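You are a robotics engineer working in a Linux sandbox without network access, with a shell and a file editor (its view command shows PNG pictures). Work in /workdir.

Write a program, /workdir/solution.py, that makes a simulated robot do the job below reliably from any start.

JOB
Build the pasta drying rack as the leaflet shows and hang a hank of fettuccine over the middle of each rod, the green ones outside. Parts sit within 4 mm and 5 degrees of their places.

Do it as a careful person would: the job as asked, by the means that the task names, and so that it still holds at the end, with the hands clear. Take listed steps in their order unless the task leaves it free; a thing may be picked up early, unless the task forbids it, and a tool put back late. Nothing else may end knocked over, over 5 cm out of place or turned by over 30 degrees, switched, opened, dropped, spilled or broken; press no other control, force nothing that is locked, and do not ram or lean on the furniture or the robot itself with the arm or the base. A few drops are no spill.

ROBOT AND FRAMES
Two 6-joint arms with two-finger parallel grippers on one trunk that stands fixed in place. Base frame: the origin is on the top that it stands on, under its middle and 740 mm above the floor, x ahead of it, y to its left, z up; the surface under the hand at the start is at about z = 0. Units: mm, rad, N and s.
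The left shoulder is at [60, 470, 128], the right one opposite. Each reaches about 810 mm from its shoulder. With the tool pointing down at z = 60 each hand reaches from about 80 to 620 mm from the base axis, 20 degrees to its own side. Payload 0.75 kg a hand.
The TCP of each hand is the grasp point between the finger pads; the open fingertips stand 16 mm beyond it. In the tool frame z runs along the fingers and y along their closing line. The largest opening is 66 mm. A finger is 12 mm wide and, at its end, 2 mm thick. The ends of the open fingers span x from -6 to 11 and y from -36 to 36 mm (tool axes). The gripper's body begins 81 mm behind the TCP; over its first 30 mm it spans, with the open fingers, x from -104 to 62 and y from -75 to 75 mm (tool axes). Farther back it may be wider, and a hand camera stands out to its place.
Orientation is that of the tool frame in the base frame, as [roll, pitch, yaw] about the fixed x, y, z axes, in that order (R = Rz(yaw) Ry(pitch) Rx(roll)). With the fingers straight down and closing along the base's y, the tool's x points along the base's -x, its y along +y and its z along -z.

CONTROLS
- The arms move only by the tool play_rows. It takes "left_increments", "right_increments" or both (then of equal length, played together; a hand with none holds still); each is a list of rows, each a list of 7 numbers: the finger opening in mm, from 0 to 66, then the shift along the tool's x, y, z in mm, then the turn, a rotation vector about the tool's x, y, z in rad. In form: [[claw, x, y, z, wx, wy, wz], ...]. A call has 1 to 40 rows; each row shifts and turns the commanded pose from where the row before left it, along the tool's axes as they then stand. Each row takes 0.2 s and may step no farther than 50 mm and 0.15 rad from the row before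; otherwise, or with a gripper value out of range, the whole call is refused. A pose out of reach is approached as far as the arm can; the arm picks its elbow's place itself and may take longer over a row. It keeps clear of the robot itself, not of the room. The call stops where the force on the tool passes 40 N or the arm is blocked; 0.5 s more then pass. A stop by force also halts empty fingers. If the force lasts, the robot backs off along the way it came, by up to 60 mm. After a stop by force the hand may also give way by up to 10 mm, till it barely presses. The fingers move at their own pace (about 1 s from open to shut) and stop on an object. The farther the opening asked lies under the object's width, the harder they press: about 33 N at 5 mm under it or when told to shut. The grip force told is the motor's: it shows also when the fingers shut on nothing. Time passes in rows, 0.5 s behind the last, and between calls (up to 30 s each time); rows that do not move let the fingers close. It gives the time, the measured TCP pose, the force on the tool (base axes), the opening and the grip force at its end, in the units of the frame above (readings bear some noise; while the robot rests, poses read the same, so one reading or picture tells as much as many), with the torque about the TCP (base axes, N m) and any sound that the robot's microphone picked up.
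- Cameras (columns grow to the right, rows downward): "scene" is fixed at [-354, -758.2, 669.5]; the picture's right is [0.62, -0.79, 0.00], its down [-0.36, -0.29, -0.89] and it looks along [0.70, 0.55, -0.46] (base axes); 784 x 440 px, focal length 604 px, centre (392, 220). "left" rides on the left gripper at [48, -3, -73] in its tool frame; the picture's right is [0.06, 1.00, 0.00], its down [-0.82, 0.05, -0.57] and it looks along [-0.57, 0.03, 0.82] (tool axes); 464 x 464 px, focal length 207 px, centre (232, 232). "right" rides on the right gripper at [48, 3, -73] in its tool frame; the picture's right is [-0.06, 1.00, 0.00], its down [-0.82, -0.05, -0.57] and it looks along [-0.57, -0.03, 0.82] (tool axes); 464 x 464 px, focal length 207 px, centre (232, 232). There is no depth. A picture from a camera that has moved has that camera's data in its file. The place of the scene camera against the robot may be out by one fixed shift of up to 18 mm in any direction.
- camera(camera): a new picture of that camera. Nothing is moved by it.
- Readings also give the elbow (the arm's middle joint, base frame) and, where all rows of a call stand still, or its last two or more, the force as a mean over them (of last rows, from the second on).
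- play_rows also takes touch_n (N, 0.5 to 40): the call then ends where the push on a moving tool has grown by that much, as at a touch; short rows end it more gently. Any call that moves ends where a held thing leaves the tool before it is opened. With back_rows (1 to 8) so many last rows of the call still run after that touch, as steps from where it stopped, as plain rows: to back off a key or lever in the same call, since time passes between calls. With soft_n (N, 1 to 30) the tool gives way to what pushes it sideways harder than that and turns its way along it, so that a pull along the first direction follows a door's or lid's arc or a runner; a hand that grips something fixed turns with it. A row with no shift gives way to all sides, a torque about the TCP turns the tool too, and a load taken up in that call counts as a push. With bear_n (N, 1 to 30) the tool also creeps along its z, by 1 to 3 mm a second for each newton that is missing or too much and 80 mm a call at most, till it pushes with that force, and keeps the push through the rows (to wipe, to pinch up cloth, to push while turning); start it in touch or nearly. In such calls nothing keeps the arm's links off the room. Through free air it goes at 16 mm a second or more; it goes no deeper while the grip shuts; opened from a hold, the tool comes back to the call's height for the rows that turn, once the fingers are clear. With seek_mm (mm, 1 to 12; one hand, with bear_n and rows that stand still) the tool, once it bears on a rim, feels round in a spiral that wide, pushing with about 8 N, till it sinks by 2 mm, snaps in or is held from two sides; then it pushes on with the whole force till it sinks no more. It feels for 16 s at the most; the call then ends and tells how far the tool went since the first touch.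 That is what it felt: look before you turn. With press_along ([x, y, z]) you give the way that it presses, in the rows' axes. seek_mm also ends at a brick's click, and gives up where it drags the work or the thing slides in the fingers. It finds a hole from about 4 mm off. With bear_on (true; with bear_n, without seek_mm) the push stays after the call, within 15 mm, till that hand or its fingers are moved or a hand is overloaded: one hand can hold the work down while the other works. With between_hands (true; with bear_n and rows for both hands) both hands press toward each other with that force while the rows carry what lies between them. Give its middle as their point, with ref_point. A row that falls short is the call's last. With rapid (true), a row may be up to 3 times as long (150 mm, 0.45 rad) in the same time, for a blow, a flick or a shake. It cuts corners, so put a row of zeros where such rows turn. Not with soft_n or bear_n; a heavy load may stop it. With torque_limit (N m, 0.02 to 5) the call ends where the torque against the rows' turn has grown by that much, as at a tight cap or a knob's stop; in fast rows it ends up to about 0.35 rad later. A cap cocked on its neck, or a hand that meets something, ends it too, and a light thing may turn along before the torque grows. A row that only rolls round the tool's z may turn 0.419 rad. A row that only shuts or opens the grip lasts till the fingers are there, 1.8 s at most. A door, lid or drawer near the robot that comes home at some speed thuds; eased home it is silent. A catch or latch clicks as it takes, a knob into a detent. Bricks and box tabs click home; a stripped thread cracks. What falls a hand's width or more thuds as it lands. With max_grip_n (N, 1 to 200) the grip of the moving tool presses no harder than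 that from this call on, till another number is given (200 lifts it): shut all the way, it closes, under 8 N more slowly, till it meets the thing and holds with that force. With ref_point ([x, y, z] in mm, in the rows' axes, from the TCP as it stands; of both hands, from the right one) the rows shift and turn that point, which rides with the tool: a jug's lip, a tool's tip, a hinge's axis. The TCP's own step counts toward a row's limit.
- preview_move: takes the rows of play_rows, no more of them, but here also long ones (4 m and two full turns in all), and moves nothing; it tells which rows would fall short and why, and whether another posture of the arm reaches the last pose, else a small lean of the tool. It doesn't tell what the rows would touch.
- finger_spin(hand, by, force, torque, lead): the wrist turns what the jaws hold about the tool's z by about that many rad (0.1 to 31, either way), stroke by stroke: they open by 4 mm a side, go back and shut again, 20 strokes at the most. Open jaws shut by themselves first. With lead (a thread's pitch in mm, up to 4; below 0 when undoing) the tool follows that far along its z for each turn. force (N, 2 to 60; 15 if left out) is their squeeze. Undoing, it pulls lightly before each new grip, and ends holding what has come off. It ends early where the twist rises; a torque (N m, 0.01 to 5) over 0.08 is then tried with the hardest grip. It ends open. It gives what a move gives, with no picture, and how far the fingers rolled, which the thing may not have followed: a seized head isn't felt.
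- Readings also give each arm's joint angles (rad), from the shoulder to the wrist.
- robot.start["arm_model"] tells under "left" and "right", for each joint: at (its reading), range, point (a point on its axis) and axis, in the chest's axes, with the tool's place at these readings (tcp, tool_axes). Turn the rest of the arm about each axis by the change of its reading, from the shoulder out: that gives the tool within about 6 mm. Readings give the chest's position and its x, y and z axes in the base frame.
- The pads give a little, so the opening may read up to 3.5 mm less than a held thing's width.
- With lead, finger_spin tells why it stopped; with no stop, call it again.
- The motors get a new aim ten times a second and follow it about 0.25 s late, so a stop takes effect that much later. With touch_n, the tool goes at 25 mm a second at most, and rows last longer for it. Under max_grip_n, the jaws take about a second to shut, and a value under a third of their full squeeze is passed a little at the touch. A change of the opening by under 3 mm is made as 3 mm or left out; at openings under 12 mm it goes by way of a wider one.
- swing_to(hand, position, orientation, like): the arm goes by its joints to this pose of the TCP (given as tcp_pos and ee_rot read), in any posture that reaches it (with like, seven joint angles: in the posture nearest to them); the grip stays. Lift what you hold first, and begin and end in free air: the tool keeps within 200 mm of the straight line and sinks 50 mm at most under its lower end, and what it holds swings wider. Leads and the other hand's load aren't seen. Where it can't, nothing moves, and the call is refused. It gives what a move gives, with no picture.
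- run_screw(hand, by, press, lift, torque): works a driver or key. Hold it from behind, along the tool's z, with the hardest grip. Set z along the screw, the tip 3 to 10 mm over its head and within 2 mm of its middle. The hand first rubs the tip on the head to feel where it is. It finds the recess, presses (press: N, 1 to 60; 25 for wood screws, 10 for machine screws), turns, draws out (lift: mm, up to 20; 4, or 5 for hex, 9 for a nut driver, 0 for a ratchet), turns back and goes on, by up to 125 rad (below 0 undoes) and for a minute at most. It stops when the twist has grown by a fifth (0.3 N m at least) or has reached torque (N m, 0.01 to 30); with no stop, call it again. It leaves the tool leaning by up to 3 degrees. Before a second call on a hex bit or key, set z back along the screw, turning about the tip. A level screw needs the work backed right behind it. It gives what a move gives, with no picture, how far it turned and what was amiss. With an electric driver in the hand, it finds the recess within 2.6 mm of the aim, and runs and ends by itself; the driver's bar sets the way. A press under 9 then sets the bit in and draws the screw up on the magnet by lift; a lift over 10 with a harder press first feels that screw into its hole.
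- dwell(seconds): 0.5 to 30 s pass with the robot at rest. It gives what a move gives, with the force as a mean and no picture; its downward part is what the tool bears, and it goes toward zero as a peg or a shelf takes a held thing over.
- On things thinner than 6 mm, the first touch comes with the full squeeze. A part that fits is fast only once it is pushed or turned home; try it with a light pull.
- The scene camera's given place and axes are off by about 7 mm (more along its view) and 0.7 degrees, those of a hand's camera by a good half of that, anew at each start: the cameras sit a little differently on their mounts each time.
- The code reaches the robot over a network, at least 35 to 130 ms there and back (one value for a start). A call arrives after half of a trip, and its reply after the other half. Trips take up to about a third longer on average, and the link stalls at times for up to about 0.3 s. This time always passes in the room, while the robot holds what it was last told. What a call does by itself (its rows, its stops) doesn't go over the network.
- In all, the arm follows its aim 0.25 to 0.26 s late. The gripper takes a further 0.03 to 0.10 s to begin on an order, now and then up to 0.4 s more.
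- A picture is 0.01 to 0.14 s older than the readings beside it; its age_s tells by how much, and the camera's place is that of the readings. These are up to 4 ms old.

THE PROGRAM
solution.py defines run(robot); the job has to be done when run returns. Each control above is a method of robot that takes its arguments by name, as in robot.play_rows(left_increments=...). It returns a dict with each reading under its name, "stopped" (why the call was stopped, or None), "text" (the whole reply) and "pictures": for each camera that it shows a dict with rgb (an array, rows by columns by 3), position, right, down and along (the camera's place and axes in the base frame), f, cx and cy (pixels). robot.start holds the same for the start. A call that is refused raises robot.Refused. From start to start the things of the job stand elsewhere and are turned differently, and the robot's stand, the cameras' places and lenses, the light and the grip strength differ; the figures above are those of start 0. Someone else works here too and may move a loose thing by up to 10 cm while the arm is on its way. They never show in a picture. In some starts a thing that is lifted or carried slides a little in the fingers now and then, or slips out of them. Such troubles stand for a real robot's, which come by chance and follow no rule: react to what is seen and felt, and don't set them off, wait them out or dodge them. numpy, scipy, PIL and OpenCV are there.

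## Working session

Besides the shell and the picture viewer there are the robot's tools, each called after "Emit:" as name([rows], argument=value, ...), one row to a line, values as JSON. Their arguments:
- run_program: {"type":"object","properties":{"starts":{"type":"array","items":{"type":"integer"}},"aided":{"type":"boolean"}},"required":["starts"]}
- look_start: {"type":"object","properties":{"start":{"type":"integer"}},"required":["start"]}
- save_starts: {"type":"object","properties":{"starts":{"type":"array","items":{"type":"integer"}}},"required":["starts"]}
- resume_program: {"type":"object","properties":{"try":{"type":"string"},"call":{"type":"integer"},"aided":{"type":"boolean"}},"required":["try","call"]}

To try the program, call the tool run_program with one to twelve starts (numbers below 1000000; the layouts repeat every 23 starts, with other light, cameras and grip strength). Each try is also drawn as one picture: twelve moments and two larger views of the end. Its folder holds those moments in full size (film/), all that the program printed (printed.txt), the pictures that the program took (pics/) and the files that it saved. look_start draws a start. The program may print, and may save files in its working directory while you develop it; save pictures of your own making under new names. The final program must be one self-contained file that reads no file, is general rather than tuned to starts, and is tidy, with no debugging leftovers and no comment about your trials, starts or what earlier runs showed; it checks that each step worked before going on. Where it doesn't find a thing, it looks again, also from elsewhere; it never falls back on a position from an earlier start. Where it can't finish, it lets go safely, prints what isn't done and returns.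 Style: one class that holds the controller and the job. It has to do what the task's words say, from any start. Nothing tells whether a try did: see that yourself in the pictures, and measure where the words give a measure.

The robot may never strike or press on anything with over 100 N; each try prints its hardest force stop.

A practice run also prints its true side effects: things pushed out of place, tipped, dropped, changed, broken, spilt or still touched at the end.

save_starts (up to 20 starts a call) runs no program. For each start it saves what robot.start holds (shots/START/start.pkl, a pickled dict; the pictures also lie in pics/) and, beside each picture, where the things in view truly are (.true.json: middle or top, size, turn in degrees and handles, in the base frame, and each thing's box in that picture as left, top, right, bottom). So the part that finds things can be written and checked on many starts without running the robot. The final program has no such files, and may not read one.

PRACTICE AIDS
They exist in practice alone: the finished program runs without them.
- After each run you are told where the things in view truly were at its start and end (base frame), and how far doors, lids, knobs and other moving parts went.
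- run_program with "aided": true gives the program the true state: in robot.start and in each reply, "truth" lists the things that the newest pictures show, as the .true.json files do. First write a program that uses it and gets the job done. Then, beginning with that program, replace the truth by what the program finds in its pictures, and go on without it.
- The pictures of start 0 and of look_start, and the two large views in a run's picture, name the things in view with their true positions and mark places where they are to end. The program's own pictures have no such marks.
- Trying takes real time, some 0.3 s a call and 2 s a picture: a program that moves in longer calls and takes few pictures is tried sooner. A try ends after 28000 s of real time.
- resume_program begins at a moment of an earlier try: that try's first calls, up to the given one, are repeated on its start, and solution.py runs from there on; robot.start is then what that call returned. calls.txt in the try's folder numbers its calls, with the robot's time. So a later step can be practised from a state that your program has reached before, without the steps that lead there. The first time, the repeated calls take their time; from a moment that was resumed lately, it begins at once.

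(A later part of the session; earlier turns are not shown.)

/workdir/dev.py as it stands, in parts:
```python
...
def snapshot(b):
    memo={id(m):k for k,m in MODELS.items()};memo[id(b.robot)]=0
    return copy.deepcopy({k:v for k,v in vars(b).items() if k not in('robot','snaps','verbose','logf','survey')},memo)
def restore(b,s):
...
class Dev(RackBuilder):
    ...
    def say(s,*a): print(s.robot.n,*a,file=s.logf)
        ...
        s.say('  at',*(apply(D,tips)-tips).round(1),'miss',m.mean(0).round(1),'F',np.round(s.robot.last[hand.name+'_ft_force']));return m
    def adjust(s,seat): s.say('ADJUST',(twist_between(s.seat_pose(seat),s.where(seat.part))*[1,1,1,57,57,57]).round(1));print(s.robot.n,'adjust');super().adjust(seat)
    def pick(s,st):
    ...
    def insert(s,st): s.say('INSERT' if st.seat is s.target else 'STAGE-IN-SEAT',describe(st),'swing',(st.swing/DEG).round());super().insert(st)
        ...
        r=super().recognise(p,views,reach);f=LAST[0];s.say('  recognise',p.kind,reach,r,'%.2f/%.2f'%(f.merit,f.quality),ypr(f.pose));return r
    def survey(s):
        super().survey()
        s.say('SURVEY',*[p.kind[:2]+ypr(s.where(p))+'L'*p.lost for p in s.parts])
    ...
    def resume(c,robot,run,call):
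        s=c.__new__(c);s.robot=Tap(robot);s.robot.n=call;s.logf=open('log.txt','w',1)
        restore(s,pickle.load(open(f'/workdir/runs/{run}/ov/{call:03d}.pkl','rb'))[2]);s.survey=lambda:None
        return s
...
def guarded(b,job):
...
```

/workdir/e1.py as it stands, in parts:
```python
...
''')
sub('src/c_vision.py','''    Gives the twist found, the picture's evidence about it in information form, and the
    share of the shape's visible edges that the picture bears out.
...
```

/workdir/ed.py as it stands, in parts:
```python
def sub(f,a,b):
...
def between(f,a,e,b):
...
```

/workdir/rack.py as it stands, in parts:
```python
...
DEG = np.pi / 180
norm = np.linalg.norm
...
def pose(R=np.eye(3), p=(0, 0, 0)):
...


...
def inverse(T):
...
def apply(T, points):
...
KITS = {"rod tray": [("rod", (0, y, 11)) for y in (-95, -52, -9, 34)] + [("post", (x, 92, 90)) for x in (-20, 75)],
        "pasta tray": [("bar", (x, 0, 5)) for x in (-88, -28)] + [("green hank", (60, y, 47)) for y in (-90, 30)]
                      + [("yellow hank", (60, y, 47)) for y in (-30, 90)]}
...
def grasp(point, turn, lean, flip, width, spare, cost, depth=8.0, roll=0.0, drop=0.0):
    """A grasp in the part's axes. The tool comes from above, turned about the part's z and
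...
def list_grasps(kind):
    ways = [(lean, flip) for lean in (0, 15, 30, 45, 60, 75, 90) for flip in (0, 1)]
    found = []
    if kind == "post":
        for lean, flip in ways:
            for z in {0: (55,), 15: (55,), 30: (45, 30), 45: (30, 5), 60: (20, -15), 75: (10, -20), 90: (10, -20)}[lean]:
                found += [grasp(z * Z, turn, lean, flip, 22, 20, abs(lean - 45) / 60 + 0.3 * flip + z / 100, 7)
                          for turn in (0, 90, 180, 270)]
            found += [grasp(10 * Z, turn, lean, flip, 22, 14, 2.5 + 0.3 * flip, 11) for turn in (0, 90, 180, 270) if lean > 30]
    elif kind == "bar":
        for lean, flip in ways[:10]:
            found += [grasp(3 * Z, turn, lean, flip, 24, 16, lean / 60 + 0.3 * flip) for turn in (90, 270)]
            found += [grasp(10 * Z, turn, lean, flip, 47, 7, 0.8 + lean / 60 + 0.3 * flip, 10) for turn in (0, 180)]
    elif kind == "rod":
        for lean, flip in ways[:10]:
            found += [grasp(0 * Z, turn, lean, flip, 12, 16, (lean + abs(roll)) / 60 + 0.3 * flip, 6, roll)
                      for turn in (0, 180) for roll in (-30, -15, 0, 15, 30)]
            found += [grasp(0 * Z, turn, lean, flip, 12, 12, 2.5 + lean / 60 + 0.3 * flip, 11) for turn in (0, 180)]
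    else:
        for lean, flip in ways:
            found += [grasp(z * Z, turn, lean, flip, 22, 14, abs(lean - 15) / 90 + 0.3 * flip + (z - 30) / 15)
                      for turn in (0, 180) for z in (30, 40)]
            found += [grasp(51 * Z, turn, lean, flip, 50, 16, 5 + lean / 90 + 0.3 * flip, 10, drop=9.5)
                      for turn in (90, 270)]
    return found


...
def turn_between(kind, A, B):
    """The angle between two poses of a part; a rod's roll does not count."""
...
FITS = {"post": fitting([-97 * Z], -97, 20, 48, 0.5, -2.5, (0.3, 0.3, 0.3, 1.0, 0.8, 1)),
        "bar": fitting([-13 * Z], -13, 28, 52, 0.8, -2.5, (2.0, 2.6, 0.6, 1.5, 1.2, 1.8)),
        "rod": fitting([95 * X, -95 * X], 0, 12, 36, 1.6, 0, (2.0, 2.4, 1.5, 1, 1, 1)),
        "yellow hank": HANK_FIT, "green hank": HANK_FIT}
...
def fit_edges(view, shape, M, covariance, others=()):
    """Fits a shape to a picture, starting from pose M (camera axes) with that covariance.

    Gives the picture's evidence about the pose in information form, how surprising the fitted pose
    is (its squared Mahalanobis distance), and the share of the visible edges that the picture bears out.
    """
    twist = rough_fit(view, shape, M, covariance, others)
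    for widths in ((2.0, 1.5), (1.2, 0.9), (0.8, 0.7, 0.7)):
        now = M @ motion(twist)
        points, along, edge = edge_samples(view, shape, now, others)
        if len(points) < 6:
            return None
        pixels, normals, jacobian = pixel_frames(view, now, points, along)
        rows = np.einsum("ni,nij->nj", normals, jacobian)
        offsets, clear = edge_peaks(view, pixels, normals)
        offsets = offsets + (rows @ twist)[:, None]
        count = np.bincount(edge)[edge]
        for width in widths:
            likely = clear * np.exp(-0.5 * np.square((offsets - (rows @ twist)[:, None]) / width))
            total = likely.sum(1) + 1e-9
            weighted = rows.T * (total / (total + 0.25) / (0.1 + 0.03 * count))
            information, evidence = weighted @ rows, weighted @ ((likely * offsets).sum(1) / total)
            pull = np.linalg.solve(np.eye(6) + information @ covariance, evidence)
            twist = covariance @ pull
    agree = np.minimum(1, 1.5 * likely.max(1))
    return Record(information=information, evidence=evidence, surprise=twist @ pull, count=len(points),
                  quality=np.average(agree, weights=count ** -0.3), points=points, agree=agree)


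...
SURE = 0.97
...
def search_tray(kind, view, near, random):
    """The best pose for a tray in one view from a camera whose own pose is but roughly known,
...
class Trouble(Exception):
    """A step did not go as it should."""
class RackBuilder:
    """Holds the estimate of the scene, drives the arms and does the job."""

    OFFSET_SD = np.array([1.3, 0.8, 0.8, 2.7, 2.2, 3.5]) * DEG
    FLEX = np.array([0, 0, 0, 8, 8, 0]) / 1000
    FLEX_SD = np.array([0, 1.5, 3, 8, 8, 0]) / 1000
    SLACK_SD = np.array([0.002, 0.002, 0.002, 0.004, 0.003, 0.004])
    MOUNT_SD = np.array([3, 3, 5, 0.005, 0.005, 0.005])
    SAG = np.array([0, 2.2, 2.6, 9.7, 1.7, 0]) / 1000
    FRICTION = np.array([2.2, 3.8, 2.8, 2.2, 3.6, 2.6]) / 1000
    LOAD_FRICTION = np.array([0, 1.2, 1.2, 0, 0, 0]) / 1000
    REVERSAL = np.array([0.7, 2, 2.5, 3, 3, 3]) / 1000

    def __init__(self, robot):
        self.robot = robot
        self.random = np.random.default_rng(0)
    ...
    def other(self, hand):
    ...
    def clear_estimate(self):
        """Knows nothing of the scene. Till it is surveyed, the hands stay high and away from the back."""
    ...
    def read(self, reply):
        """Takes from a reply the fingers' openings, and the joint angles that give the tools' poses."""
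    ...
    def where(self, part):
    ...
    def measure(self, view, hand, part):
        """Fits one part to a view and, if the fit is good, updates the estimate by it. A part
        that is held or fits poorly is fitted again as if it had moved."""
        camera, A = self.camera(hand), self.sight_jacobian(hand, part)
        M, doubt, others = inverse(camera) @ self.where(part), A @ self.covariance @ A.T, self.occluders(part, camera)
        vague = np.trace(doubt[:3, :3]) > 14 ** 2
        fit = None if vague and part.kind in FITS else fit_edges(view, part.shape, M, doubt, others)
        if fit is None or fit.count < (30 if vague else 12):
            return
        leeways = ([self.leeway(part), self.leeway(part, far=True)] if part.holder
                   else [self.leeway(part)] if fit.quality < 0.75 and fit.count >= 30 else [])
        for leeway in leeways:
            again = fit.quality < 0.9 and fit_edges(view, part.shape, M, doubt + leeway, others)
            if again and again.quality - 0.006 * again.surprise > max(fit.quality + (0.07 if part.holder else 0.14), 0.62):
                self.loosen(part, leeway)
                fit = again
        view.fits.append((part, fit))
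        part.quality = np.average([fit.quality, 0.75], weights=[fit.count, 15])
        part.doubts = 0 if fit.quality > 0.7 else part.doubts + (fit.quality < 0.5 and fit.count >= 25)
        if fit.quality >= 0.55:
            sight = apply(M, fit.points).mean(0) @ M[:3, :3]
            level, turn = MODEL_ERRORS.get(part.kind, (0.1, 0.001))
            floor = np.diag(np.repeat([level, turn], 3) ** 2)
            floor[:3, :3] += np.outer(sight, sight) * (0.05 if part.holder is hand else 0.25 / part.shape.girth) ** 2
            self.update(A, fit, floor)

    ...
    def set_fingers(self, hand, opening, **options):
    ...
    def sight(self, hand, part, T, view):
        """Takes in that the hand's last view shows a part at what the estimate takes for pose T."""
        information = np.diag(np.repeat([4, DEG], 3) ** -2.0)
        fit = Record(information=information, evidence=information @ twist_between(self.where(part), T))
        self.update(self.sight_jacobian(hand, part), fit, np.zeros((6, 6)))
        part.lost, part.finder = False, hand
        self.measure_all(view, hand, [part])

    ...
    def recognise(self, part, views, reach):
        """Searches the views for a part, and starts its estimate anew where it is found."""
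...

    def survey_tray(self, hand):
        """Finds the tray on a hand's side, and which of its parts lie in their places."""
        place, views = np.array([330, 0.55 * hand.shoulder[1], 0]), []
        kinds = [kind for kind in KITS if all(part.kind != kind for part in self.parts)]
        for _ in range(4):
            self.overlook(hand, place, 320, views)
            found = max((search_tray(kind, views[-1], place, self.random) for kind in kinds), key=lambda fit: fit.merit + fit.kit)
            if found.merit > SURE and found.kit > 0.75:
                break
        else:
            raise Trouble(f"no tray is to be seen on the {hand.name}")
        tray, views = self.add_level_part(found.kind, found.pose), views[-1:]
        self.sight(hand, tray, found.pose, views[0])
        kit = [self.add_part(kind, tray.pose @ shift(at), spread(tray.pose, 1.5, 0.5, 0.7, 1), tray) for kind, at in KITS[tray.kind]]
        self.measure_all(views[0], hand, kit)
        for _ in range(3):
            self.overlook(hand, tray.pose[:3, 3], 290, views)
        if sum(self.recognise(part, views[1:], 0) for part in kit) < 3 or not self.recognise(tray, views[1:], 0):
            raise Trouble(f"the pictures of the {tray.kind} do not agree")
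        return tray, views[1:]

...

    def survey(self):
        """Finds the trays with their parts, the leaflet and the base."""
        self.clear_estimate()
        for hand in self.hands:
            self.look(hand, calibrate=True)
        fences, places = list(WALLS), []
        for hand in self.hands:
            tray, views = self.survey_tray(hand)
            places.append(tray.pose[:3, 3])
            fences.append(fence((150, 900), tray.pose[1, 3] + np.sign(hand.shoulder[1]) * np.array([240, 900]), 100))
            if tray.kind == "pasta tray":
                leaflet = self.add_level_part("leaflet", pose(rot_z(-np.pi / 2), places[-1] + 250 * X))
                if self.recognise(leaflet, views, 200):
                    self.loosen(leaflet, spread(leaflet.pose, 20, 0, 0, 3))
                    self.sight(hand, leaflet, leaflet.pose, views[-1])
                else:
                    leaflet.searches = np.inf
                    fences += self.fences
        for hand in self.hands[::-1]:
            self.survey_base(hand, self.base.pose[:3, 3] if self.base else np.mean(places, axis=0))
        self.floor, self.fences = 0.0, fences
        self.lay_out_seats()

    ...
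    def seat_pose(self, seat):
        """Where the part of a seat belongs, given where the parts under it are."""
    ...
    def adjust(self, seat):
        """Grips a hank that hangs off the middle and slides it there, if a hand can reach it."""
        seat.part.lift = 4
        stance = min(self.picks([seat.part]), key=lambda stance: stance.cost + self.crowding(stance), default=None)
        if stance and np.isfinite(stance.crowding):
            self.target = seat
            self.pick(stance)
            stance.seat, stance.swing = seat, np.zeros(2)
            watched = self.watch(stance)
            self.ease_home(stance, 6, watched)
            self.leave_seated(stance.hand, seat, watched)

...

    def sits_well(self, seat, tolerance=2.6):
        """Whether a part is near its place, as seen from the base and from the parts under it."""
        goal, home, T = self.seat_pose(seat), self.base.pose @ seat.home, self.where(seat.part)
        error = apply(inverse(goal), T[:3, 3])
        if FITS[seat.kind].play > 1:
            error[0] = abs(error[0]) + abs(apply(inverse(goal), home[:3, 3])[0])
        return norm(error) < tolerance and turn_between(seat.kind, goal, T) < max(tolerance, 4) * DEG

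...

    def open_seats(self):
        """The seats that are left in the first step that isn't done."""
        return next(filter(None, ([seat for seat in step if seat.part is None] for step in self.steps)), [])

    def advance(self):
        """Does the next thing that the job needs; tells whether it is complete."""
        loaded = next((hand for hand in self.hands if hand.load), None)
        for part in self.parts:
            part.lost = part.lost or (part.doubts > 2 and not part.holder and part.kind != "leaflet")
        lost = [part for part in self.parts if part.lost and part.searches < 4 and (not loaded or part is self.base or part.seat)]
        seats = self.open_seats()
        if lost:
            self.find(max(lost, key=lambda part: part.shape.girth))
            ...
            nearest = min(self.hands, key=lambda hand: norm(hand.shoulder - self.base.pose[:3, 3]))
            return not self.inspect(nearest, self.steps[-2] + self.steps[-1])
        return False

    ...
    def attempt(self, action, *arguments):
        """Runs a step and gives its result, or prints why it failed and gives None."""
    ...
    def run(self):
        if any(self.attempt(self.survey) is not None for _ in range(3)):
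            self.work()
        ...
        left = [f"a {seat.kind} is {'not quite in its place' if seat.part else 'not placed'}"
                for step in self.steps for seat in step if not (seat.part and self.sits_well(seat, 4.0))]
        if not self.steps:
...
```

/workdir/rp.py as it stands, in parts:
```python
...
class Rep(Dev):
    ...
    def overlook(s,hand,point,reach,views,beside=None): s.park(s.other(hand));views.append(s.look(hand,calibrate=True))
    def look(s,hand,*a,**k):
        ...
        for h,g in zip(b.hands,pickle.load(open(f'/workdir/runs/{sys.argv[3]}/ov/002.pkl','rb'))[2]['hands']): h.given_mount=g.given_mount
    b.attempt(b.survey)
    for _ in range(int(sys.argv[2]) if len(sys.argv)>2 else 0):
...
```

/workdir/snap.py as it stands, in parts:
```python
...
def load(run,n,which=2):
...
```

```bash
cd /workdir && cat > rp2.py <<'E'
from rp import *
import io
run=sys.argv[1]
for seed in range(int(sys.argv[3]),int(sys.argv[4])):
    b=Rep(run);b.robot.F={n:os.path.abspath(f) for n,f in b.robot.F.items()};b.keep=False;b.logf=io.StringIO();b.random=np.random.default_rng(seed)
    for h,g in zip(b.hands,pickle.load(open(f'/workdir/runs/{sys.argv[2]}/ov/002.pkl','rb'))[2]['hands']): h.given_mount=g.given_mount
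    b.clear_estimate();h=b.hands[0];b.look(h,calibrate=True);v=b.look(h,calibrate=True)
    f=max((rack.search_tray(k,v,np.array([330,258,0]),b.random) for k in KITS),key=lambda f:f.merit+f.kit)
    print(seed,f.kind,'%.2f %.2f %.2f'%(f.merit,f.quality,f.kit),ypr(f.pose),flush=True)
E
(OMP_NUM_THREADS=1 python3 rp2.py 028_start112 029_start112 0 7 > p1.txt & OMP_NUM_THREADS=1 python3 rp2.py 028_start112 029_start112 7 14 >p2.txt; wait); cat p1.txt p2.txt; cat runs/02[5-79]*/log2.txt | awk '{print $2,$4,$5,$7,$8}' | sort | awk '$2>0.8' | awk '{printf "%s %s %s %s; ", substr($1,1,1),$2,$3,$5}'
```

```text
0 rod tray 1.07 0.79 0.95 (332,129,14 y-91 t8)
1 rod tray 1.15 0.77 0.37 (338,127,-2 y-3 t9)
2 rod tray 1.08 0.79 0.92 (332,130,15 y-91 t7)
3 rod tray 1.10 0.83 1.02 (330,126,5 y-90 t10)
4 rod tray 1.10 0.83 1.05 (330,125,4 y-90 t10)
5 rod tray 1.15 0.85 1.11 (331,128,7 y-90 t6)
6 rod tray 1.10 0.82 1.06 (330,126,5 y-90 t10)
7 rod tray 1.15 0.85 1.11 (331,128,9 y-90 t6)
8 pasta tray 1.05 0.82 0.47 (332,141,10 y-0 t1)
9 rod tray 1.09 0.82 1.03 (330,126,5 y-90 t10)
10 rod tray 1.08 0.78 0.93 (333,130,17 y-91 t8)
11 rod tray 1.10 0.80 1.09 (331,128,10 y-90 t8)
12 rod tray 1.09 0.82 1.04 (330,126,5 y-90 t10)
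13 pasta tray 1.06 0.80 0.49 (332,133,14 y-0 t2)
p 0.96 0.59 t7); p 0.99 0.56 t10); p 0.99 0.63 t10); p 1.01 0.55 t11); p 1.01 0.55 t8); p 1.01 0.56 t10); p 1.02 0.47 t1); p 1.02 0.47 t7); p 1.02 0.61 t8); p 1.03 0.48 t5); p 1.03 0.56 t6); p 1.04 0.55 t5); p 1.04 0.58 t7); p 1.05 0.52 t10); p 1.05 0.60 t3); p 1.06 0.56 t4); p 1.07 0.53 t1); p 1.07 0.53 t2); p 1.07 0.57 t4); p 1.08 0.48 t5); p 1.08 0.53 t2); p 1.08 0.67 t11); p 1.09 0.51 t1); p 1.09 0.53 t10); p 1.10 1.11 t7); p 1.11 0.56 t2); p 1.12 0.52 t2); p 1.13 1.12 t6); p 1.14 0.77 t7); p 1.14 0.99 t4); p 1.15 0.96 t2); p 1.15 0.98 t4); p 1.15 1.06 t6); p 1.16 1.00 t2); p 1.17 0.96 t1); p 1.18 0.92 t3); p 1.19 0.59 t3); p 1.19 0.98 t3); p 1.19 1.14 t6); p 1.20 0.99 t1); p 1.21 1.04 t0); p 1.21 1.11 t1); p 1.22 1.11 t6); p 1.22 1.12 t2); p 1.22 1.13 t3); p 1.23 1.04 t0); p 1.24 0.92 t3); p 1.25 1.05 t4); p 1.25 1.15 t3); p 1.26 0.87 t2); p 1.27 0.78 t2); p 1.27 0.88 t2); r 1.06 1.14 t4); r 1.09 1.14 t2); r 1.13 1.06 t5); r 1.13 1.09 t6); r 1.16 1.08 t8); r 1.17 1.13 t3); r 1.17 1.21 t2); r 1.20 1.11 t4); r 1.21 1.13 t2); r 1.21 1.17 t2); r 1.22 1.10 t4); r 1.22 1.14 t1); r 1.23 1.16 t2); r 1.23 1.19 t6); r 1.23 1.19 t1); r 1.24 0.98 t5); r 1.24 1.16 t2); r 1.25 1.16 t3); r 1.26 1.13 t2); r 1.26 1.16 t3); r 1.26 1.17 t2); r 1.26 1.18 t3); r 1.27 1.14 t1); r 1.27 1.17 t2); r 1.27 1.22 t2); r 1.28 1.22 t2); 
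```

```bash
cd /workdir && python3 - <<'E'
from ed import *
sub('d','MOUNT_SD = np.array([3, 3, 5,','MOUNT_SD = np.array([3.5, 4, 5,')
sub('src/c_vision.py','''points=points, agree=agree)''','''points=points, agree=agree,
                  edges=(np.bincount(edge) >= 4).sum())''')
sub('d','''        part.quality = np.average([fit.quality, 0.75], weights=[fit.count, 15])
        part.doubts = 0 if fit.quality > 0.7 else part.doubts + (fit.quality < 0.5 and fit.count >= 25)
''','''        if fit.edges > 1:
            part.quality = np.average([fit.quality, 0.75], weights=[fit.count, 15])
            part.doubts = 0 if fit.quality > 0.7 else part.doubts + (fit.quality < 0.5 and fit.count >= 25)
''')
between('e','''    def survey_tray(''','''        tray, views = self.add_level_part''','''    def survey_tray(self, hand, missing):
        """Finds the tray on a hand's side, and which of its parts lie in their places; so many may be missing."""
        place, views = np.array([330, 0.6 * hand.shoulder[1], 0]), []
        kinds = [kind for kind in KITS if all(part.kind != kind for part in self.parts)]
        for _ in range(6):
            self.overlook(hand, place, 300, views)
            found = max((search_tray(kind, views[-1], place, self.random) for kind in kinds), key=lambda fit: fit.merit + fit.kit)
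            if found.merit > SURE:
                aimed, place = place, found.pose[:3, 3] * [1, 1, 0]
                if found.kit > 0.75 and norm(place - aimed) < 50:
                    break
        else:
            raise Trouble(f"no tray is to be seen on the {hand.name}")
''')
sub('e','''if sum(self.recognise(part, views[1:], 0) for part in kit) < 3 or not''','''if sum(not self.recognise(part, views[1:], 0) for part in kit) > missing or not''')
sub('e','''    def survey(self):''','''    def survey(self, missing):''')
sub('e','''self.survey_tray(hand)''','''self.survey_tray(hand, missing)''')
sub('g','''self.attempt(self.survey) is not None for _ in range(3)''','''self.attempt(self.survey, missing) is not None for missing in (2, 2, 3, 3)''')
sub('e','np.repeat([4, DEG], 3) ** -2.0','np.repeat([5, 1.6 * DEG], 3) ** -2.0')
sub('b','''            found += [grasp(0 * Z, turn, lean, flip, 12, 12, 2.5''','''            found += [grasp(x * X, turn, lean, flip, 12, 16, 12 + lean / 60 + 0.3 * flip, 6) for turn in (0, 180) for x in (-54, 54)]
            found += [grasp(0 * Z, turn, lean, flip, 12, 12, 2.5''')
sub('g','''"""Grips a hank that hangs off the middle and slides it there, if a hand can reach it."""''','''"""Grips a hank, or the rod under one, that is off the middle and slides it there, if a hand can reach it."""''')
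between('g','''    def sits_well(''','''    def open_seats(''','''    def error_of(self, seat):
        """How far a part is from its place, as seen from the base and from the parts under it; a degree counts as 0.65 mm."""
        goal, home, T = self.seat_pose(seat), self.base.pose @ seat.home, self.where(seat.part)
        error = apply(inverse(goal), T[:3, 3])
        if FITS[seat.kind].play > 1:
            error[0] = abs(error[0]) + abs(apply(inverse(goal), home[:3, 3])[0])
        return max(norm(error), 0.65 * turn_between(seat.kind, goal, T) / DEG)

    def bears_part(self, seat):
        return any(other.part and support is seat for step in self.steps for other in step for support in other.supports)

    def sits_well(self, seat):
        return self.error_of(seat) < (3.1 if self.bears_part(seat) else 2.6)

    def inspect(self, hand, seats):
        """Looks at seated parts from two sides, and has one that sits badly put right; tells whether there was one."""
        views = []
        for _ in range(2):
            self.overlook(hand, np.mean([self.seat_pose(seat)[:3, 3] for seat in seats], axis=0), 170, views, self.base.pose[:3, 0])
        for seat in seats:
            if not self.sits_well(seat) and seat.redone < 3:
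                seat.redone += 1
                if seat.kind.endswith("hank") or self.bears_part(seat):
                    self.adjust(seat)
                else:
                    seat.part.seat = seat.part = None
                return True
        return False

''')
sub('g','self.steps[-2] + self.steps[-1]','sum(self.steps[2:], [])')
sub('g','self.sits_well(seat, 4.0)','self.error_of(seat) < 4')
s=open('dev.py').read()
s=s.replace("    def survey(s):\n        super().survey()","    def survey(s,*a):\n        super().survey(*a)").replace("s.survey=lambda:None","s.survey=lambda *a:None").replace("print(s.robot.n,'adjust')","print(s.robot.n,'adjust',seat.kind)")
open('dev.py','w').write(s)
E
sed -i 's/b.attempt(b.survey)/b.attempt(b.survey,2)/' rp.py; sh build.sh; grep -n "seat.part = seat" rack.py
```

```text
1848:            part.seat, seat.part = seat, part
```

```bash
cd /workdir && cat >> dev.py <<'E'
class Faulty(Dev):
    "lets go of chosen parts on purpose, to practise the recovery"
    plans=[]
    def __init__(s,robot):
        super().__init__(robot);n=os.path.getsize('/workdir/counter');open('/workdir/counter','a').write('x')
        s.todo=list(s.plans[n%len(s.plans)]);print('plan',s.todo)
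    def fault(s,when,hand):
        f=(when,hand.load.kind)
        if f in s.todo:
            s.todo.remove(f);s.say('FAULT',f);print(s.robot.n,'FAULT',f);hand.claw=hand.grip.width+5
            s.robot.play_rows(**{hand.name+'_increments':[[float(hand.claw),0,0,0,0,0,0]]});s.set_fingers(hand,0.0)
    def pick(s,st): super().pick(st);s.fault('lift',st.hand)
    def bring(s,place): super().bring(place);s.fault('over',place.hand)
    def inspect(s,h,seats):
        if len(seats)>4:
            for i,seat in enumerate(s.steps[2]):
                if ('adjust',i) in s.todo: s.todo.remove(('adjust',i));s.adjust(seat);return True
        return super().inspect(h,seats)
E
sed -i "s/if k not in('robot','snaps','verbose','logf','survey')/if k not in('robot','snaps','verbose','logf','survey','todo')/" dev.py; : > counter
cat > solution.py <<'E'
import sys;sys.path.insert(0,'/workdir')
from dev import *
Faulty.plans=[[('lift','post'),('adjust',0),('adjust',2)],[('lift','rod'),('lift','yellow hank'),('adjust',1),('adjust',3)]]
def run(robot): guarded(Faulty(robot),full)
E
```

```text
(no output)
```

Emit:
run_program(starts=[115,116,117,118,119,120], aided=true)

```text
start 115: the program ran to its end; ended at 714 s after 487 calls; force stops 0; side effects: none; picture: runs/030_start115/film.png
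truly, at the start (base frame, mm): drying rack base middle [363.0, -72.0, 12.0], turned 164.0 degrees; rack post middle [425.0, 217.0, 101.0], turned -91.0 degrees; notched arm middle [333.0, -289.0, 17.0], turned -95.0 degrees; rack post middle [424.0, 122.0, 101.0], turned -91.0 degrees; notched arm middle [327.0, -349.0, 17.0], turned -95.0 degrees; drying rod middle [238.0, 199.0, 22.0], turned -91.0 degrees; spinach fettuccine hank middle [230.0, -428.0, 59.0], turned -95.0 degrees; drying rod middle [281.0, 198.0, 22.0], turned -91.0 degrees; egg fettuccine hank middle [289.0, -434.0, 59.0], turned -95.0 degrees; drying rod middle [324.0, 198.0, 22.0], turned -91.0 degrees; egg fettuccine hank middle [409.0, -445.0, 59.0], turned -95.0 degrees; drying rod middle [367.0, 197.0, 22.0], turned -91.0 degrees; spinach fettuccine hank middle [349.0, -439.0, 59.0], turned -95.0 degrees; rod tray middle [333.0, 198.0, 11.0], turned -91.0 degrees; pasta tray middle [325.0, -377.0, 12.0], turned -95.0 degrees; leaflet middle [616.0, -461.0, 133.0], turned -89.0 degrees
truly, at the end (base frame, mm): drying rack base middle [363.0, -72.0, 12.0], turned 164.0 degrees; rack post middle [272.0, -46.0, 101.0], turned -106.0 degrees; notched arm middle [272.0, -46.0, 182.0], turned 164.0 degrees; rack post middle [455.0, -99.0, 101.0], turned 164.0 degrees; notched arm middle [455.0, -99.0, 182.0], turned -16.0 degrees; drying rod middle [355.0, -101.0, 189.0], turned 164.0 degrees; spinach fettuccine hank middle [386.0, 4.0, 143.0], turned -16.0 degrees; drying rod middle [372.0, -44.0, 189.0], turned -16.0 degrees; egg fettuccine hank middle [372.0, -44.0, 143.0], turned 164.0 degrees; drying rod middle [386.0, 4.0, 189.0], turned -16.0 degrees; egg fettuccine hank middle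 [354.0, -101.0, 143.0], turned 164.0 degrees; drying rod middle [343.0, -149.0, 189.0], turned 164.0 degrees; spinach fettuccine hank middle [343.0, -149.0, 143.0], turned -16.0 degrees; pasta tray middle [325.0, -377.0, 12.0], turned -95.0 degrees; rod tray middle [333.0, 198.0, 11.0], turned -91.0 degrees; leaflet middle [616.0, -461.0, 133.0], turned -89.0 degrees
plan [('lift', 'post'), ('adjust', 0), ('adjust', 2)]
45 FAULT ('lift', 'post')
316 adjust yellow hank
407 adjust rod
430 adjust rod
457 adjust yellow hank
The rack is built and the pasta hangs on it.
JUDGE ro0/0/0 ro1/0/0 ro1/0/0 ro2/0/0 ye1/0/0 ye1/0/0 ba0/0/0 ba1/0/0 po0/0/0 po1/0/0 gr1/0/0 gr2/0/0

start 116: the program ran to its end; ended at 692 s after 482 calls; force stops 1, the hardest at 50 N; side effects: none; picture: runs/030_start116/film.png
truly, at the start (base frame, mm): drying rack base middle [291.0, -3.0, 12.0], turned 173.0 degrees; rack post middle [417.0, 265.0, 101.0], turned -90.0 degrees; notched arm middle [323.0, -228.0, 17.0], turned -88.0 degrees; rack post middle [417.0, 170.0, 101.0], turned -90.0 degrees; notched arm middle [325.0, -288.0, 17.0], turned -88.0 degrees; drying rod middle [212.0, 241.0, 20.0], turned -101.0 degrees; spinach fettuccine hank middle [238.0, -379.0, 59.0], turned -88.0 degrees; drying rod middle [273.0, 245.0, 22.0], turned -90.0 degrees; egg fettuccine hank middle [298.0, -377.0, 59.0], turned -88.0 degrees; drying rod middle [316.0, 245.0, 22.0], turned -90.0 degrees; egg fettuccine hank middle [418.0, -373.0, 59.0], turned -88.0 degrees; drying rod middle [359.0, 245.0, 22.0], turned -90.0 degrees; spinach fettuccine hank middle [358.0, -375.0, 59.0], turned -88.0 degrees; rod tray middle [325.0, 245.0, 11.0], turned -90.0 degrees; pasta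 tray middle [326.0, -316.0, 12.0], turned -88.0 degrees; leaflet middle [612.0, -410.0, 133.0], turned -92.0 degrees
truly, at the end (base frame, mm): drying rack base middle [291.0, -3.0, 12.0], turned 173.0 degrees; rack post middle [385.0, -16.0, 101.0], turned -98.0 degrees; notched arm middle [197.0, 9.0, 182.0], turned 173.0 degrees; rack post middle [197.0, 9.0, 101.0], turned 173.0 degrees; notched arm middle [385.0, -16.0, 182.0], turned -8.0 degrees; drying rod middle [294.0, 27.0, 189.0], turned -7.0 degrees; spinach fettuccine hank middle [281.0, -83.0, 143.0], turned 173.0 degrees; drying rod middle [302.0, 76.0, 189.0], turned 173.0 degrees; egg fettuccine hank middle [287.0, -33.0, 143.0], turned 173.0 degrees; drying rod middle [287.0, -33.0, 189.0], turned 173.0 degrees; egg fettuccine hank middle [295.0, 27.0, 143.0], turned -7.0 degrees; drying rod middle [280.0, -82.0, 189.0], turned 173.0 degrees; spinach fettuccine hank middle [302.0, 76.0, 143.0], turned -7.0 degrees; pasta tray middle [326.0, -316.0, 12.0], turned -88.0 degrees; rod tray middle [326.0, 244.0, 11.0], turned -90.0 degrees; leaflet middle [612.0, -410.0, 133.0], turned -92.0 degrees
plan [('lift', 'post'), ('adjust', 0), ('adjust', 2)]
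35 find rod
53 FAULT ('lift', 'post')
  !! 241 play_rows stopped in row 1 (left hand): the force on the tool passed its limit at 50 N (the readings are from after the stop); the commanded pose is now the measured one []
241 Trouble: the left arm was stopped: stopped in row 1 (left hand): the force on the tool passed its limit at 50 N (the readings are from after the stop); the commanded pose is now the measured one
429 adjust rod
451 adjust rod
The rack is built and the pasta hangs on it.
JUDGE ro1/0/0 ro1/0/0 ro0/0/0 ro1/0/0 ye0/0/0 ye0/0/0 ba1/0/0 ba1/1/0 po1/1/0 po1/0/0 gr1/0/0 gr1/0/0

start 117: the program ran to its end; ended at 832 s after 531 calls; force stops 0; side effects: none; picture: runs/030_start117/film.png
truly, at the start (base frame, mm): drying rack base middle [395.0, -65.0, 12.0], turned -86.0 degrees; rack post middle [417.0, 265.0, 101.0], turned -90.0 degrees; notched arm middle [325.0, -247.0, 17.0], turned -90.0 degrees; rack post middle [417.0, 170.0, 101.0], turned -90.0 degrees; notched arm middle [325.0, -307.0, 17.0], turned -90.0 degrees; drying rod middle [230.0, 245.0, 22.0], turned -90.0 degrees; spinach fettuccine hank middle [235.0, -395.0, 59.0], turned -90.0 degrees; drying rod middle [273.0, 245.0, 22.0], turned -90.0 degrees; egg fettuccine hank middle [295.0, -395.0, 59.0], turned -90.0 degrees; drying rod middle [316.0, 245.0, 22.0], turned -90.0 degrees; egg fettuccine hank middle [415.0, -395.0, 59.0], turned -90.0 degrees; drying rod middle [359.0, 245.0, 22.0], turned -90.0 degrees; spinach fettuccine hank middle [355.0, -395.0, 59.0], turned -90.0 degrees; rod tray middle [325.0, 245.0, 11.0], turned -90.0 degrees; pasta tray middle [325.0, -335.0, 12.0], turned -90.0 degrees
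truly, at the end (base frame, mm): drying rack base middle [396.0, -65.0, 12.0], turned -86.0 degrees; rack post middle [402.0, -160.0, 101.0], turned -86.0 degrees; notched arm middle [389.0, 29.0, 182.0], turned -86.0 degrees; rack post middle [390.0, 30.0, 101.0], turned -86.0 degrees; notched arm middle [402.0, -160.0, 182.0], turned 94.0 degrees; drying rod middle [425.0, -62.0, 189.0], turned 94.0 degrees; spinach fettuccine hank middle [315.0, -70.0, 143.0], turned 94.0 degrees; drying rod middle [366.0, -67.0, 189.0], turned -86.0 degrees; egg fettuccine hank middle [366.0, -66.0, 143.0], turned -86.0 degrees; drying rod middle [476.0, -61.0, 189.0], turned 94.0 degrees; egg fettuccine hank middle [425.0, -62.0, 143.0], turned -86.0 degrees; drying rod middle [315.0, -69.0, 189.0], turned 94.0 degrees; spinach fettuccine hank middle [476.0, -61.0, 143.0], turned -86.0 degrees; pasta tray middle [325.0, -335.0, 12.0], turned -90.0 degrees; rod tray middle [326.0, 245.0, 11.0], turned -90.0 degrees; leaflet middle [610.0, -380.0, 133.0], turned -90.0 degrees
plan [('lift', 'rod'), ('lift', 'yellow hank'), ('adjust', 1), ('adjust', 3)]
95 Trouble: the bar is not where it was
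97 find bar
175 FAULT ('lift', 'rod')
177 Trouble: the rod has left the left hand
181 find rod
307 FAULT ('lift', 'yellow hank')
309 Trouble: the yellow hank has left the right hand
313 find yellow hank
477 adjust rod
501 adjust rod
The rack is built and the pasta hangs on it.
JUDGE ro1/0/0 ro0/0/0 ro2/0/0 ro2/0/0 ye1/0/0 ye1/0/0 ba1/0/0 ba1/0/0 po1/0/0 po1/0/0 gr1/0/0 gr2/0/0

start 118: the program ran to its end; ended at 882 s after 594 calls; force stops 0; side effects: none; picture: runs/030_start118/film.png
truly, at the start (base frame, mm): drying rack base middle [290.0, -84.0, 12.0], turned 155.0 degrees; rack post middle [417.0, 215.0, 101.0], turned -90.0 degrees; notched arm middle [326.0, -297.0, 17.0], turned -92.0 degrees; rack post middle [417.0, 120.0, 101.0], turned -90.0 degrees; notched arm middle [324.0, -357.0, 17.0], turned -92.0 degrees; drying rod middle [230.0, 195.0, 22.0], turned -90.0 degrees; spinach fettuccine hank middle [231.0, -442.0, 59.0], turned -93.0 degrees; drying rod middle [273.0, 195.0, 22.0], turned -90.0 degrees; egg fettuccine hank middle [291.0, -444.0, 59.0], turned -92.0 degrees; drying rod middle [316.0, 195.0, 22.0], turned -90.0 degrees; egg fettuccine hank middle [411.0, -448.0, 59.0], turned -92.0 degrees; drying rod middle [359.0, 195.0, 22.0], turned -90.0 degrees; spinach fettuccine hank middle [351.0, -446.0, 59.0], turned -92.0 degrees; rod tray middle [325.0, 195.0, 11.0], turned -90.0 degrees; pasta tray middle [323.0, -385.0, 12.0], turned -92.0 degrees; leaflet middle [610.0, -430.0, 133.0], turned -90.0 degrees
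truly, at the end (base frame, mm): drying rack base middle [290.0, -84.0, 12.0], turned 155.0 degrees; rack post middle [204.0, -44.0, 101.0], turned -115.0 degrees; notched arm middle [376.0, -124.0, 182.0], turned -25.0 degrees; rack post middle [376.0, -124.0, 101.0], turned 155.0 degrees; notched arm middle [205.0, -44.0, 182.0], turned 155.0 degrees; drying rod middle [303.0, -57.0, 189.0], turned -25.0 degrees; spinach fettuccine hank middle [324.0, -12.0, 143.0], turned -25.0 degrees; drying rod middle [258.0, -158.0, 189.0], turned 155.0 degrees; egg fettuccine hank middle [301.0, -56.0, 143.0], turned -25.0 degrees; drying rod middle [324.0, -12.0, 189.0], turned 155.0 degrees; egg fettuccine hank middle [276.0, -111.0, 143.0], turned 155.0 degrees; drying rod middle [277.0, -111.0, 189.0], turned 155.0 degrees; spinach fettuccine hank middle [258.0, -158.0, 143.0], turned -25.0 degrees; pasta tray middle [323.0, -385.0, 12.0], turned -92.0 degrees; leaflet middle [610.0, -430.0, 133.0], turned -90.0 degrees; rod tray middle [324.0, 195.0, 11.0], turned -90.0 degrees
plan [('lift', 'rod'), ('lift', 'yellow hank'), ('adjust', 1), ('adjust', 3)]
160 FAULT ('lift', 'rod')
162 Trouble: the rod has left the left hand
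166 find rod
173 Trouble: a rod is not to be seen
175 find rod
214 redo
320 FAULT ('lift', 'yellow hank')
322 Trouble: the yellow hank has left the right hand
326 find yellow hank
336 Trouble: the right arm was stopped: out of reach
338 Trouble: the right arm was stopped: out of reach
415 adjust yellow hank
512 adjust rod
536 adjust rod
562 adjust green hank
The rack is built and the pasta hangs on it.
JUDGE ro0/0/0 ro2/0/0 ro1/0/0 ro0/0/0 ye2/0/0 ye1/0/0 ba0/0/0 ba1/0/0 po0/0/0 po0/0/0 gr1/0/0 gr2/0/0

start 119: the program ran to its end; ended at 615 s after 392 calls; force stops 0; side effects: none; picture: runs/030_start119/film.png
truly, at the start (base frame, mm): drying rack base middle [253.0, -48.0, 12.0], turned 76.0 degrees; rack post middle [417.0, 265.0, 101.0], turned -90.0 degrees; notched arm middle [325.0, -247.0, 17.0], turned -90.0 degrees; rack post middle [417.0, 170.0, 101.0], turned -90.0 degrees; notched arm middle [325.0, -307.0, 17.0], turned -90.0 degrees; drying rod middle [230.0, 245.0, 22.0], turned -90.0 degrees; spinach fettuccine hank middle [235.0, -395.0, 59.0], turned -90.0 degrees; drying rod middle [273.0, 245.0, 22.0], turned -90.0 degrees; egg fettuccine hank middle [295.0, -395.0, 59.0], turned -90.0 degrees; drying rod middle [316.0, 245.0, 22.0], turned -90.0 degrees; egg fettuccine hank middle [495.0, -415.0, 38.0], turned 90.0 degrees; drying rod middle [359.0, 245.0, 22.0], turned -90.0 degrees; spinach fettuccine hank middle [355.0, -395.0, 59.0], turned -90.0 degrees; pasta tray middle [325.0, -335.0, 12.0], turned -90.0 degrees; rod tray middle [325.0, 245.0, 11.0], turned -90.0 degrees; leaflet middle [611.0, -333.0, 133.0], turned -88.0 degrees
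truly, at the end (base frame, mm): drying rack base middle [253.0, -48.0, 12.0], turned 76.0 degrees; rack post middle [229.0, -140.0, 101.0], turned -104.0 degrees; notched arm middle [229.0, -140.0, 182.0], turned 76.0 degrees; rack post middle [277.0, 44.0, 101.0], turned -103.0 degrees; notched arm middle [276.0, 44.0, 182.0], turned 77.0 degrees; drying rod middle [175.0, -29.0, 189.0], turned 76.0 degrees; spinach fettuccine hank middle [235.0, -395.0, 59.0], turned -90.0 degrees; drying rod middle [282.0, -56.0, 189.0], turned 75.0 degrees; egg fettuccine hank middle [295.0, -393.0, 59.0], turned -90.0 degrees; drying rod middle [223.0, -42.0, 189.0], turned 76.0 degrees; egg fettuccine hank middle [495.0, -415.0, 38.0], turned 90.0 degrees; drying rod middle [330.0, -67.0, 189.0], turned -104.0 degrees; spinach fettuccine hank middle [355.0, -395.0, 59.0], turned -90.0 degrees; pasta tray middle [325.0, -335.0, 12.0], turned -90.0 degrees; rod tray middle [325.0, 245.0, 11.0], turned -90.0 degrees; dishcloth middle [114.0, -803.0, 13.0], its own corners [[255.0, -770.0, 1.0], [195.0, -915.0, 1.0], [-1.0, -798.0, 1.0], [50.0, -642.0, 1.0]], 41% lying open
plan [('lift', 'rod'), ('lift', 'yellow hank'), ('adjust', 1), ('adjust', 3)]
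33 find yellow hank
167 FAULT ('lift', 'rod')
169 Trouble: the rod has left the left hand
173 find rod
350 Trouble: the rod does not go into its place
377 FAULT ('lift', 'yellow hank')
379 Trouble: the yellow hank has left the right hand
383 find yellow hank
Traceback (most recent call last):
  File "/workdir/dev.py", line 112, in guarded
    try: job(b)
         ~~~^^^
  File "/workdir/dev.py", line 115, in full
    def full(b): b.run();b.judge()
                 ~~~~~^^
  File "/workdir/rack.py", line 2003, in run
    self.work()
    ~~~~~~~~~^^
  File "/workdir/rack.py", line 1993, in work
    complete = self.attempt(self.advance)
  File "/workdir/dev.py", line 94, in attempt
    return super().attempt(f,*a)
           ~~~~~~~~~~~~~~~^^^^^^
  File "/workdir/rack.py", line 1984, in attempt
    return action(*arguments) or False
           ~~~~~~^^^^^^^^^^^^
  File "/workdir/dev.py", line 92, in f
    try: return action(*a)
                ~~~~~~^^^^
  File "/workdir/rack.py", line 1950, in advance
    self.find(max(lost, key=lambda part: part.shape.girth))
    ~~~~~~~~~^^^^^^^^^^^^^^^^^^^^^^^^^^^^^^^^^^^^^^^^^^^^^^
  File "/workdir/dev.py", line 79, in find
    def find(s,p): s.say('FIND',p.kind,ypr(s.where(p)));print(s.robot.n,'find',p.kind);super().find(p);s.say('found',ypr(s.where(p)))
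                                                                                       ~~~~~~~~~~~~^^^
  File "/workdir/rack.py", line 1408, in find
    self.overlook(hand, self.where(part)[:3, 3], 170, views)
    ~~~~~~~~~~~~~^^^^^^^^^^^^^^^^^^^^^^^^^^^^^^^^^^^^^^^^^^^
  File "/workdir/rack.py", line 1347, in overlook
    views.append(self.look(hand, calibrate=True))
                 ~~~~~~~~~^^^^^^^^^^^^^^^^^^^^^^
  File "/workdir/dev.py", line 44, in look
    s.note_truth();return v
    ~~~~~~~~~~~~^^
  File "/workdir/dev.py", line 51, in note_truth
    s.say('     truth',t['name'],t['centre'],t['yaw'],t['tilt'])
                                             ~^^^^^^^
KeyError: 'yaw'

start 120: the program ran to its end; ended at 793 s after 367 calls; force stops 0; side effects: none; picture: runs/030_start120/film.png
truly, at the start (base frame, mm): drying rack base middle [306.0, -7.0, 12.0], turned 10.0 degrees; rack post middle [417.0, 265.0, 101.0], turned -90.0 degrees; notched arm middle [323.0, -232.0, 17.0], turned -87.0 degrees; rack post middle [417.0, 170.0, 101.0], turned -90.0 degrees; notched arm middle [325.0, -292.0, 17.0], turned -87.0 degrees; drying rod middle [230.0, 245.0, 22.0], turned -90.0 degrees; spinach fettuccine hank middle [240.0, -384.0, 59.0], turned -87.0 degrees; drying rod middle [273.0, 245.0, 22.0], turned -90.0 degrees; egg fettuccine hank middle [300.0, -381.0, 59.0], turned -87.0 degrees; drying rod middle [316.0, 245.0, 22.0], turned -90.0 degrees; egg fettuccine hank middle [420.0, -375.0, 59.0], turned -87.0 degrees; drying rod middle [359.0, 245.0, 22.0], turned -90.0 degrees; spinach fettuccine hank middle [360.0, -378.0, 59.0], turned -87.0 degrees; rod tray middle [325.0, 245.0, 11.0], turned -90.0 degrees; pasta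 tray middle [327.0, -320.0, 12.0], turned -87.0 degrees; leaflet middle [610.0, -384.0, 133.0], turned -88.0 degrees
truly, at the end (base frame, mm): drying rack base middle [306.0, -7.0, 12.0], turned 10.0 degrees; rack post middle [212.0, -24.0, 101.0], turned -170.0 degrees; notched arm middle [323.0, -232.0, 17.0], turned -87.0 degrees; rack post middle [195.0, -49.0, 35.0], turned -139.0 degrees; notched arm middle [325.0, -292.0, 17.0], turned -87.0 degrees; drying rod middle [231.0, 245.0, 22.0], turned -90.0 degrees; spinach fettuccine hank middle [240.0, -384.0, 59.0], turned -87.0 degrees; drying rod middle [274.0, 245.0, 22.0], turned -90.0 degrees; egg fettuccine hank middle [300.0, -381.0, 59.0], turned -87.0 degrees; drying rod middle [317.0, 246.0, 22.0], turned -90.0 degrees; egg fettuccine hank middle [420.0, -375.0, 59.0], turned -87.0 degrees; drying rod middle [360.0, 246.0, 22.0], turned -90.0 degrees; spinach fettuccine hank middle [360.0, -378.0, 59.0], turned -87.0 degrees; pasta tray middle [327.0, -320.0, 12.0], turned -87.0 degrees; rod tray middle [326.0, 246.0, 11.0], turned -90.0 degrees; leaflet middle [610.0, -384.0, 133.0], turned -88.0 degrees
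plan [('lift', 'post'), ('adjust', 0), ('adjust', 2)]
43 FAULT ('lift', 'post')
67 Trouble: the post is not where it was
69 find post
82 Trouble: a post is not to be seen
84 find post
91 Trouble: a post is not to be seen
93 find post
100 Trouble: a post is not to be seen
102 find post
109 Trouble: a post is not to be seen
152 Trouble: the left arm cannot reach its aim
174 Trouble: the left arm cannot reach its aim
206 Trouble: there is no post left to take
208 find post
217 Trouble: a post is not to be seen
219 find post
226 Trouble: a post is not to be seen
228 find post
235 Trouble: a post is not to be seen
237 find post
248 Trouble: a post is not to be seen
250 Trouble: there is no post left to take
252 find post
259 Trouble: a post is not to be seen
261 find post
268 Trouble: a post is not to be seen
270 find post
277 Trouble: a post is not to be seen
279 find post
286 Trouble: a post is not to be seen
288 Trouble: there is no post left to take
290 find post
297 Trouble: a post is not to be seen
299 find post
306 Trouble: a post is not to be seen
308 find post
315 Trouble: a post is not to be seen
317 find post
324 Trouble: a post is not to be seen
326 Trouble: there is no post left to take
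328 find post
335 Trouble: a post is not to be seen
337 find post
341 Trouble: the left arm was stopped: out of reach
342 find post
349 Trouble: a post is not to be seen
351 find post
358 Trouble: a post is not to be seen
360 Trouble: there is no post left to take
Not done: a post is not placed; a bar is not placed; a bar is not placed; a rod is not placed; a rod is not placed; a rod is not placed; a rod is not placed; a yellow hank is not placed; a yellow hank is not placed; a green hank is not placed; a green hank is not placed.
JUDGE ro248/10/0 ro241/10/0 ro243/10/0 ro251/10/0 ye355/7/0 ye365/7/0 ba288/7/0 ba335/7/0 po1/0/0 po73/31/90 gr320/7/0 gr307/7/0
```

```bash
cd /workdir && ls && wc -l src/*.py && cat solution.py && cat final.sh build.sh && ls runs | tail -20
```

```text
__pycache__
build.sh
cal0.pkl
cal0.py
cal1.pkl
cal1.py
cal2.py
col.pkl
col.py
col2.py
col3.pkl
col3.py
col4.py
counter
crop.py
dev.py
dev_021.py
e1.py
e2.py
e3.py
e4.py
ed.py
endst.py
exp_full021.py
exp_job.py
exp_post.py
ext.py
final.sh
fing.pkl
fing.py
fr.py
fr2.py
hk.py
jd.py
kin.py
kin0.py
lay.py
lay2.py
log2.txt
mo.py
mont.py
mv.py
mv2.py
mv3.py
o1.txt
o2.txt
p1.txt
p2.txt
pics
plan0.py
rack.py
raw.py
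reach.py
replay.py
rf.py
rp.py
rp2.py
rpw
runs
shape.py
shots
sim0.py
sl.py
snap.py
solution.py
solution_028.py
solution_dev.py
src
src_021
src_027
st.py
start0
summ.py
t.py
t2.py
v
vis0.py
   250 src/a_geom.py
   221 src/b_arm.py
   161 src/c_vision.py
   216 src/c_xsearch.py
   477 src/d_core.py
   151 src/e_find.py
   188 src/f_plan.py
   350 src/g_job.py
  2014 total
import sys;sys.path.insert(0,'/workdir')
from dev import *
Faulty.plans=[[('lift','post'),('adjust',0),('adjust',2)],[('lift','rod'),('lift','yellow hank'),('adjust',1),('adjust',3)]]
def run(robot): guarded(Faulty(robot),full)
cd /workdir && sh build.sh && { cat rack.py; printf '\n\ndef run(robot):\n    RackBuilder(robot).run()\n'; } > solution.py && python3 -c "import solution"
cd /workdir && cat src/*.py > rack.py; python3 -c "import rack"
028_start102
028_start103
028_start104
028_start105
028_start106
028_start107
028_start108
028_start110
028_start112
028_start99
029_start102
029_start104
029_start105
029_start112
030_start115
030_start116
030_start117
030_start118
030_start119
030_start120
```

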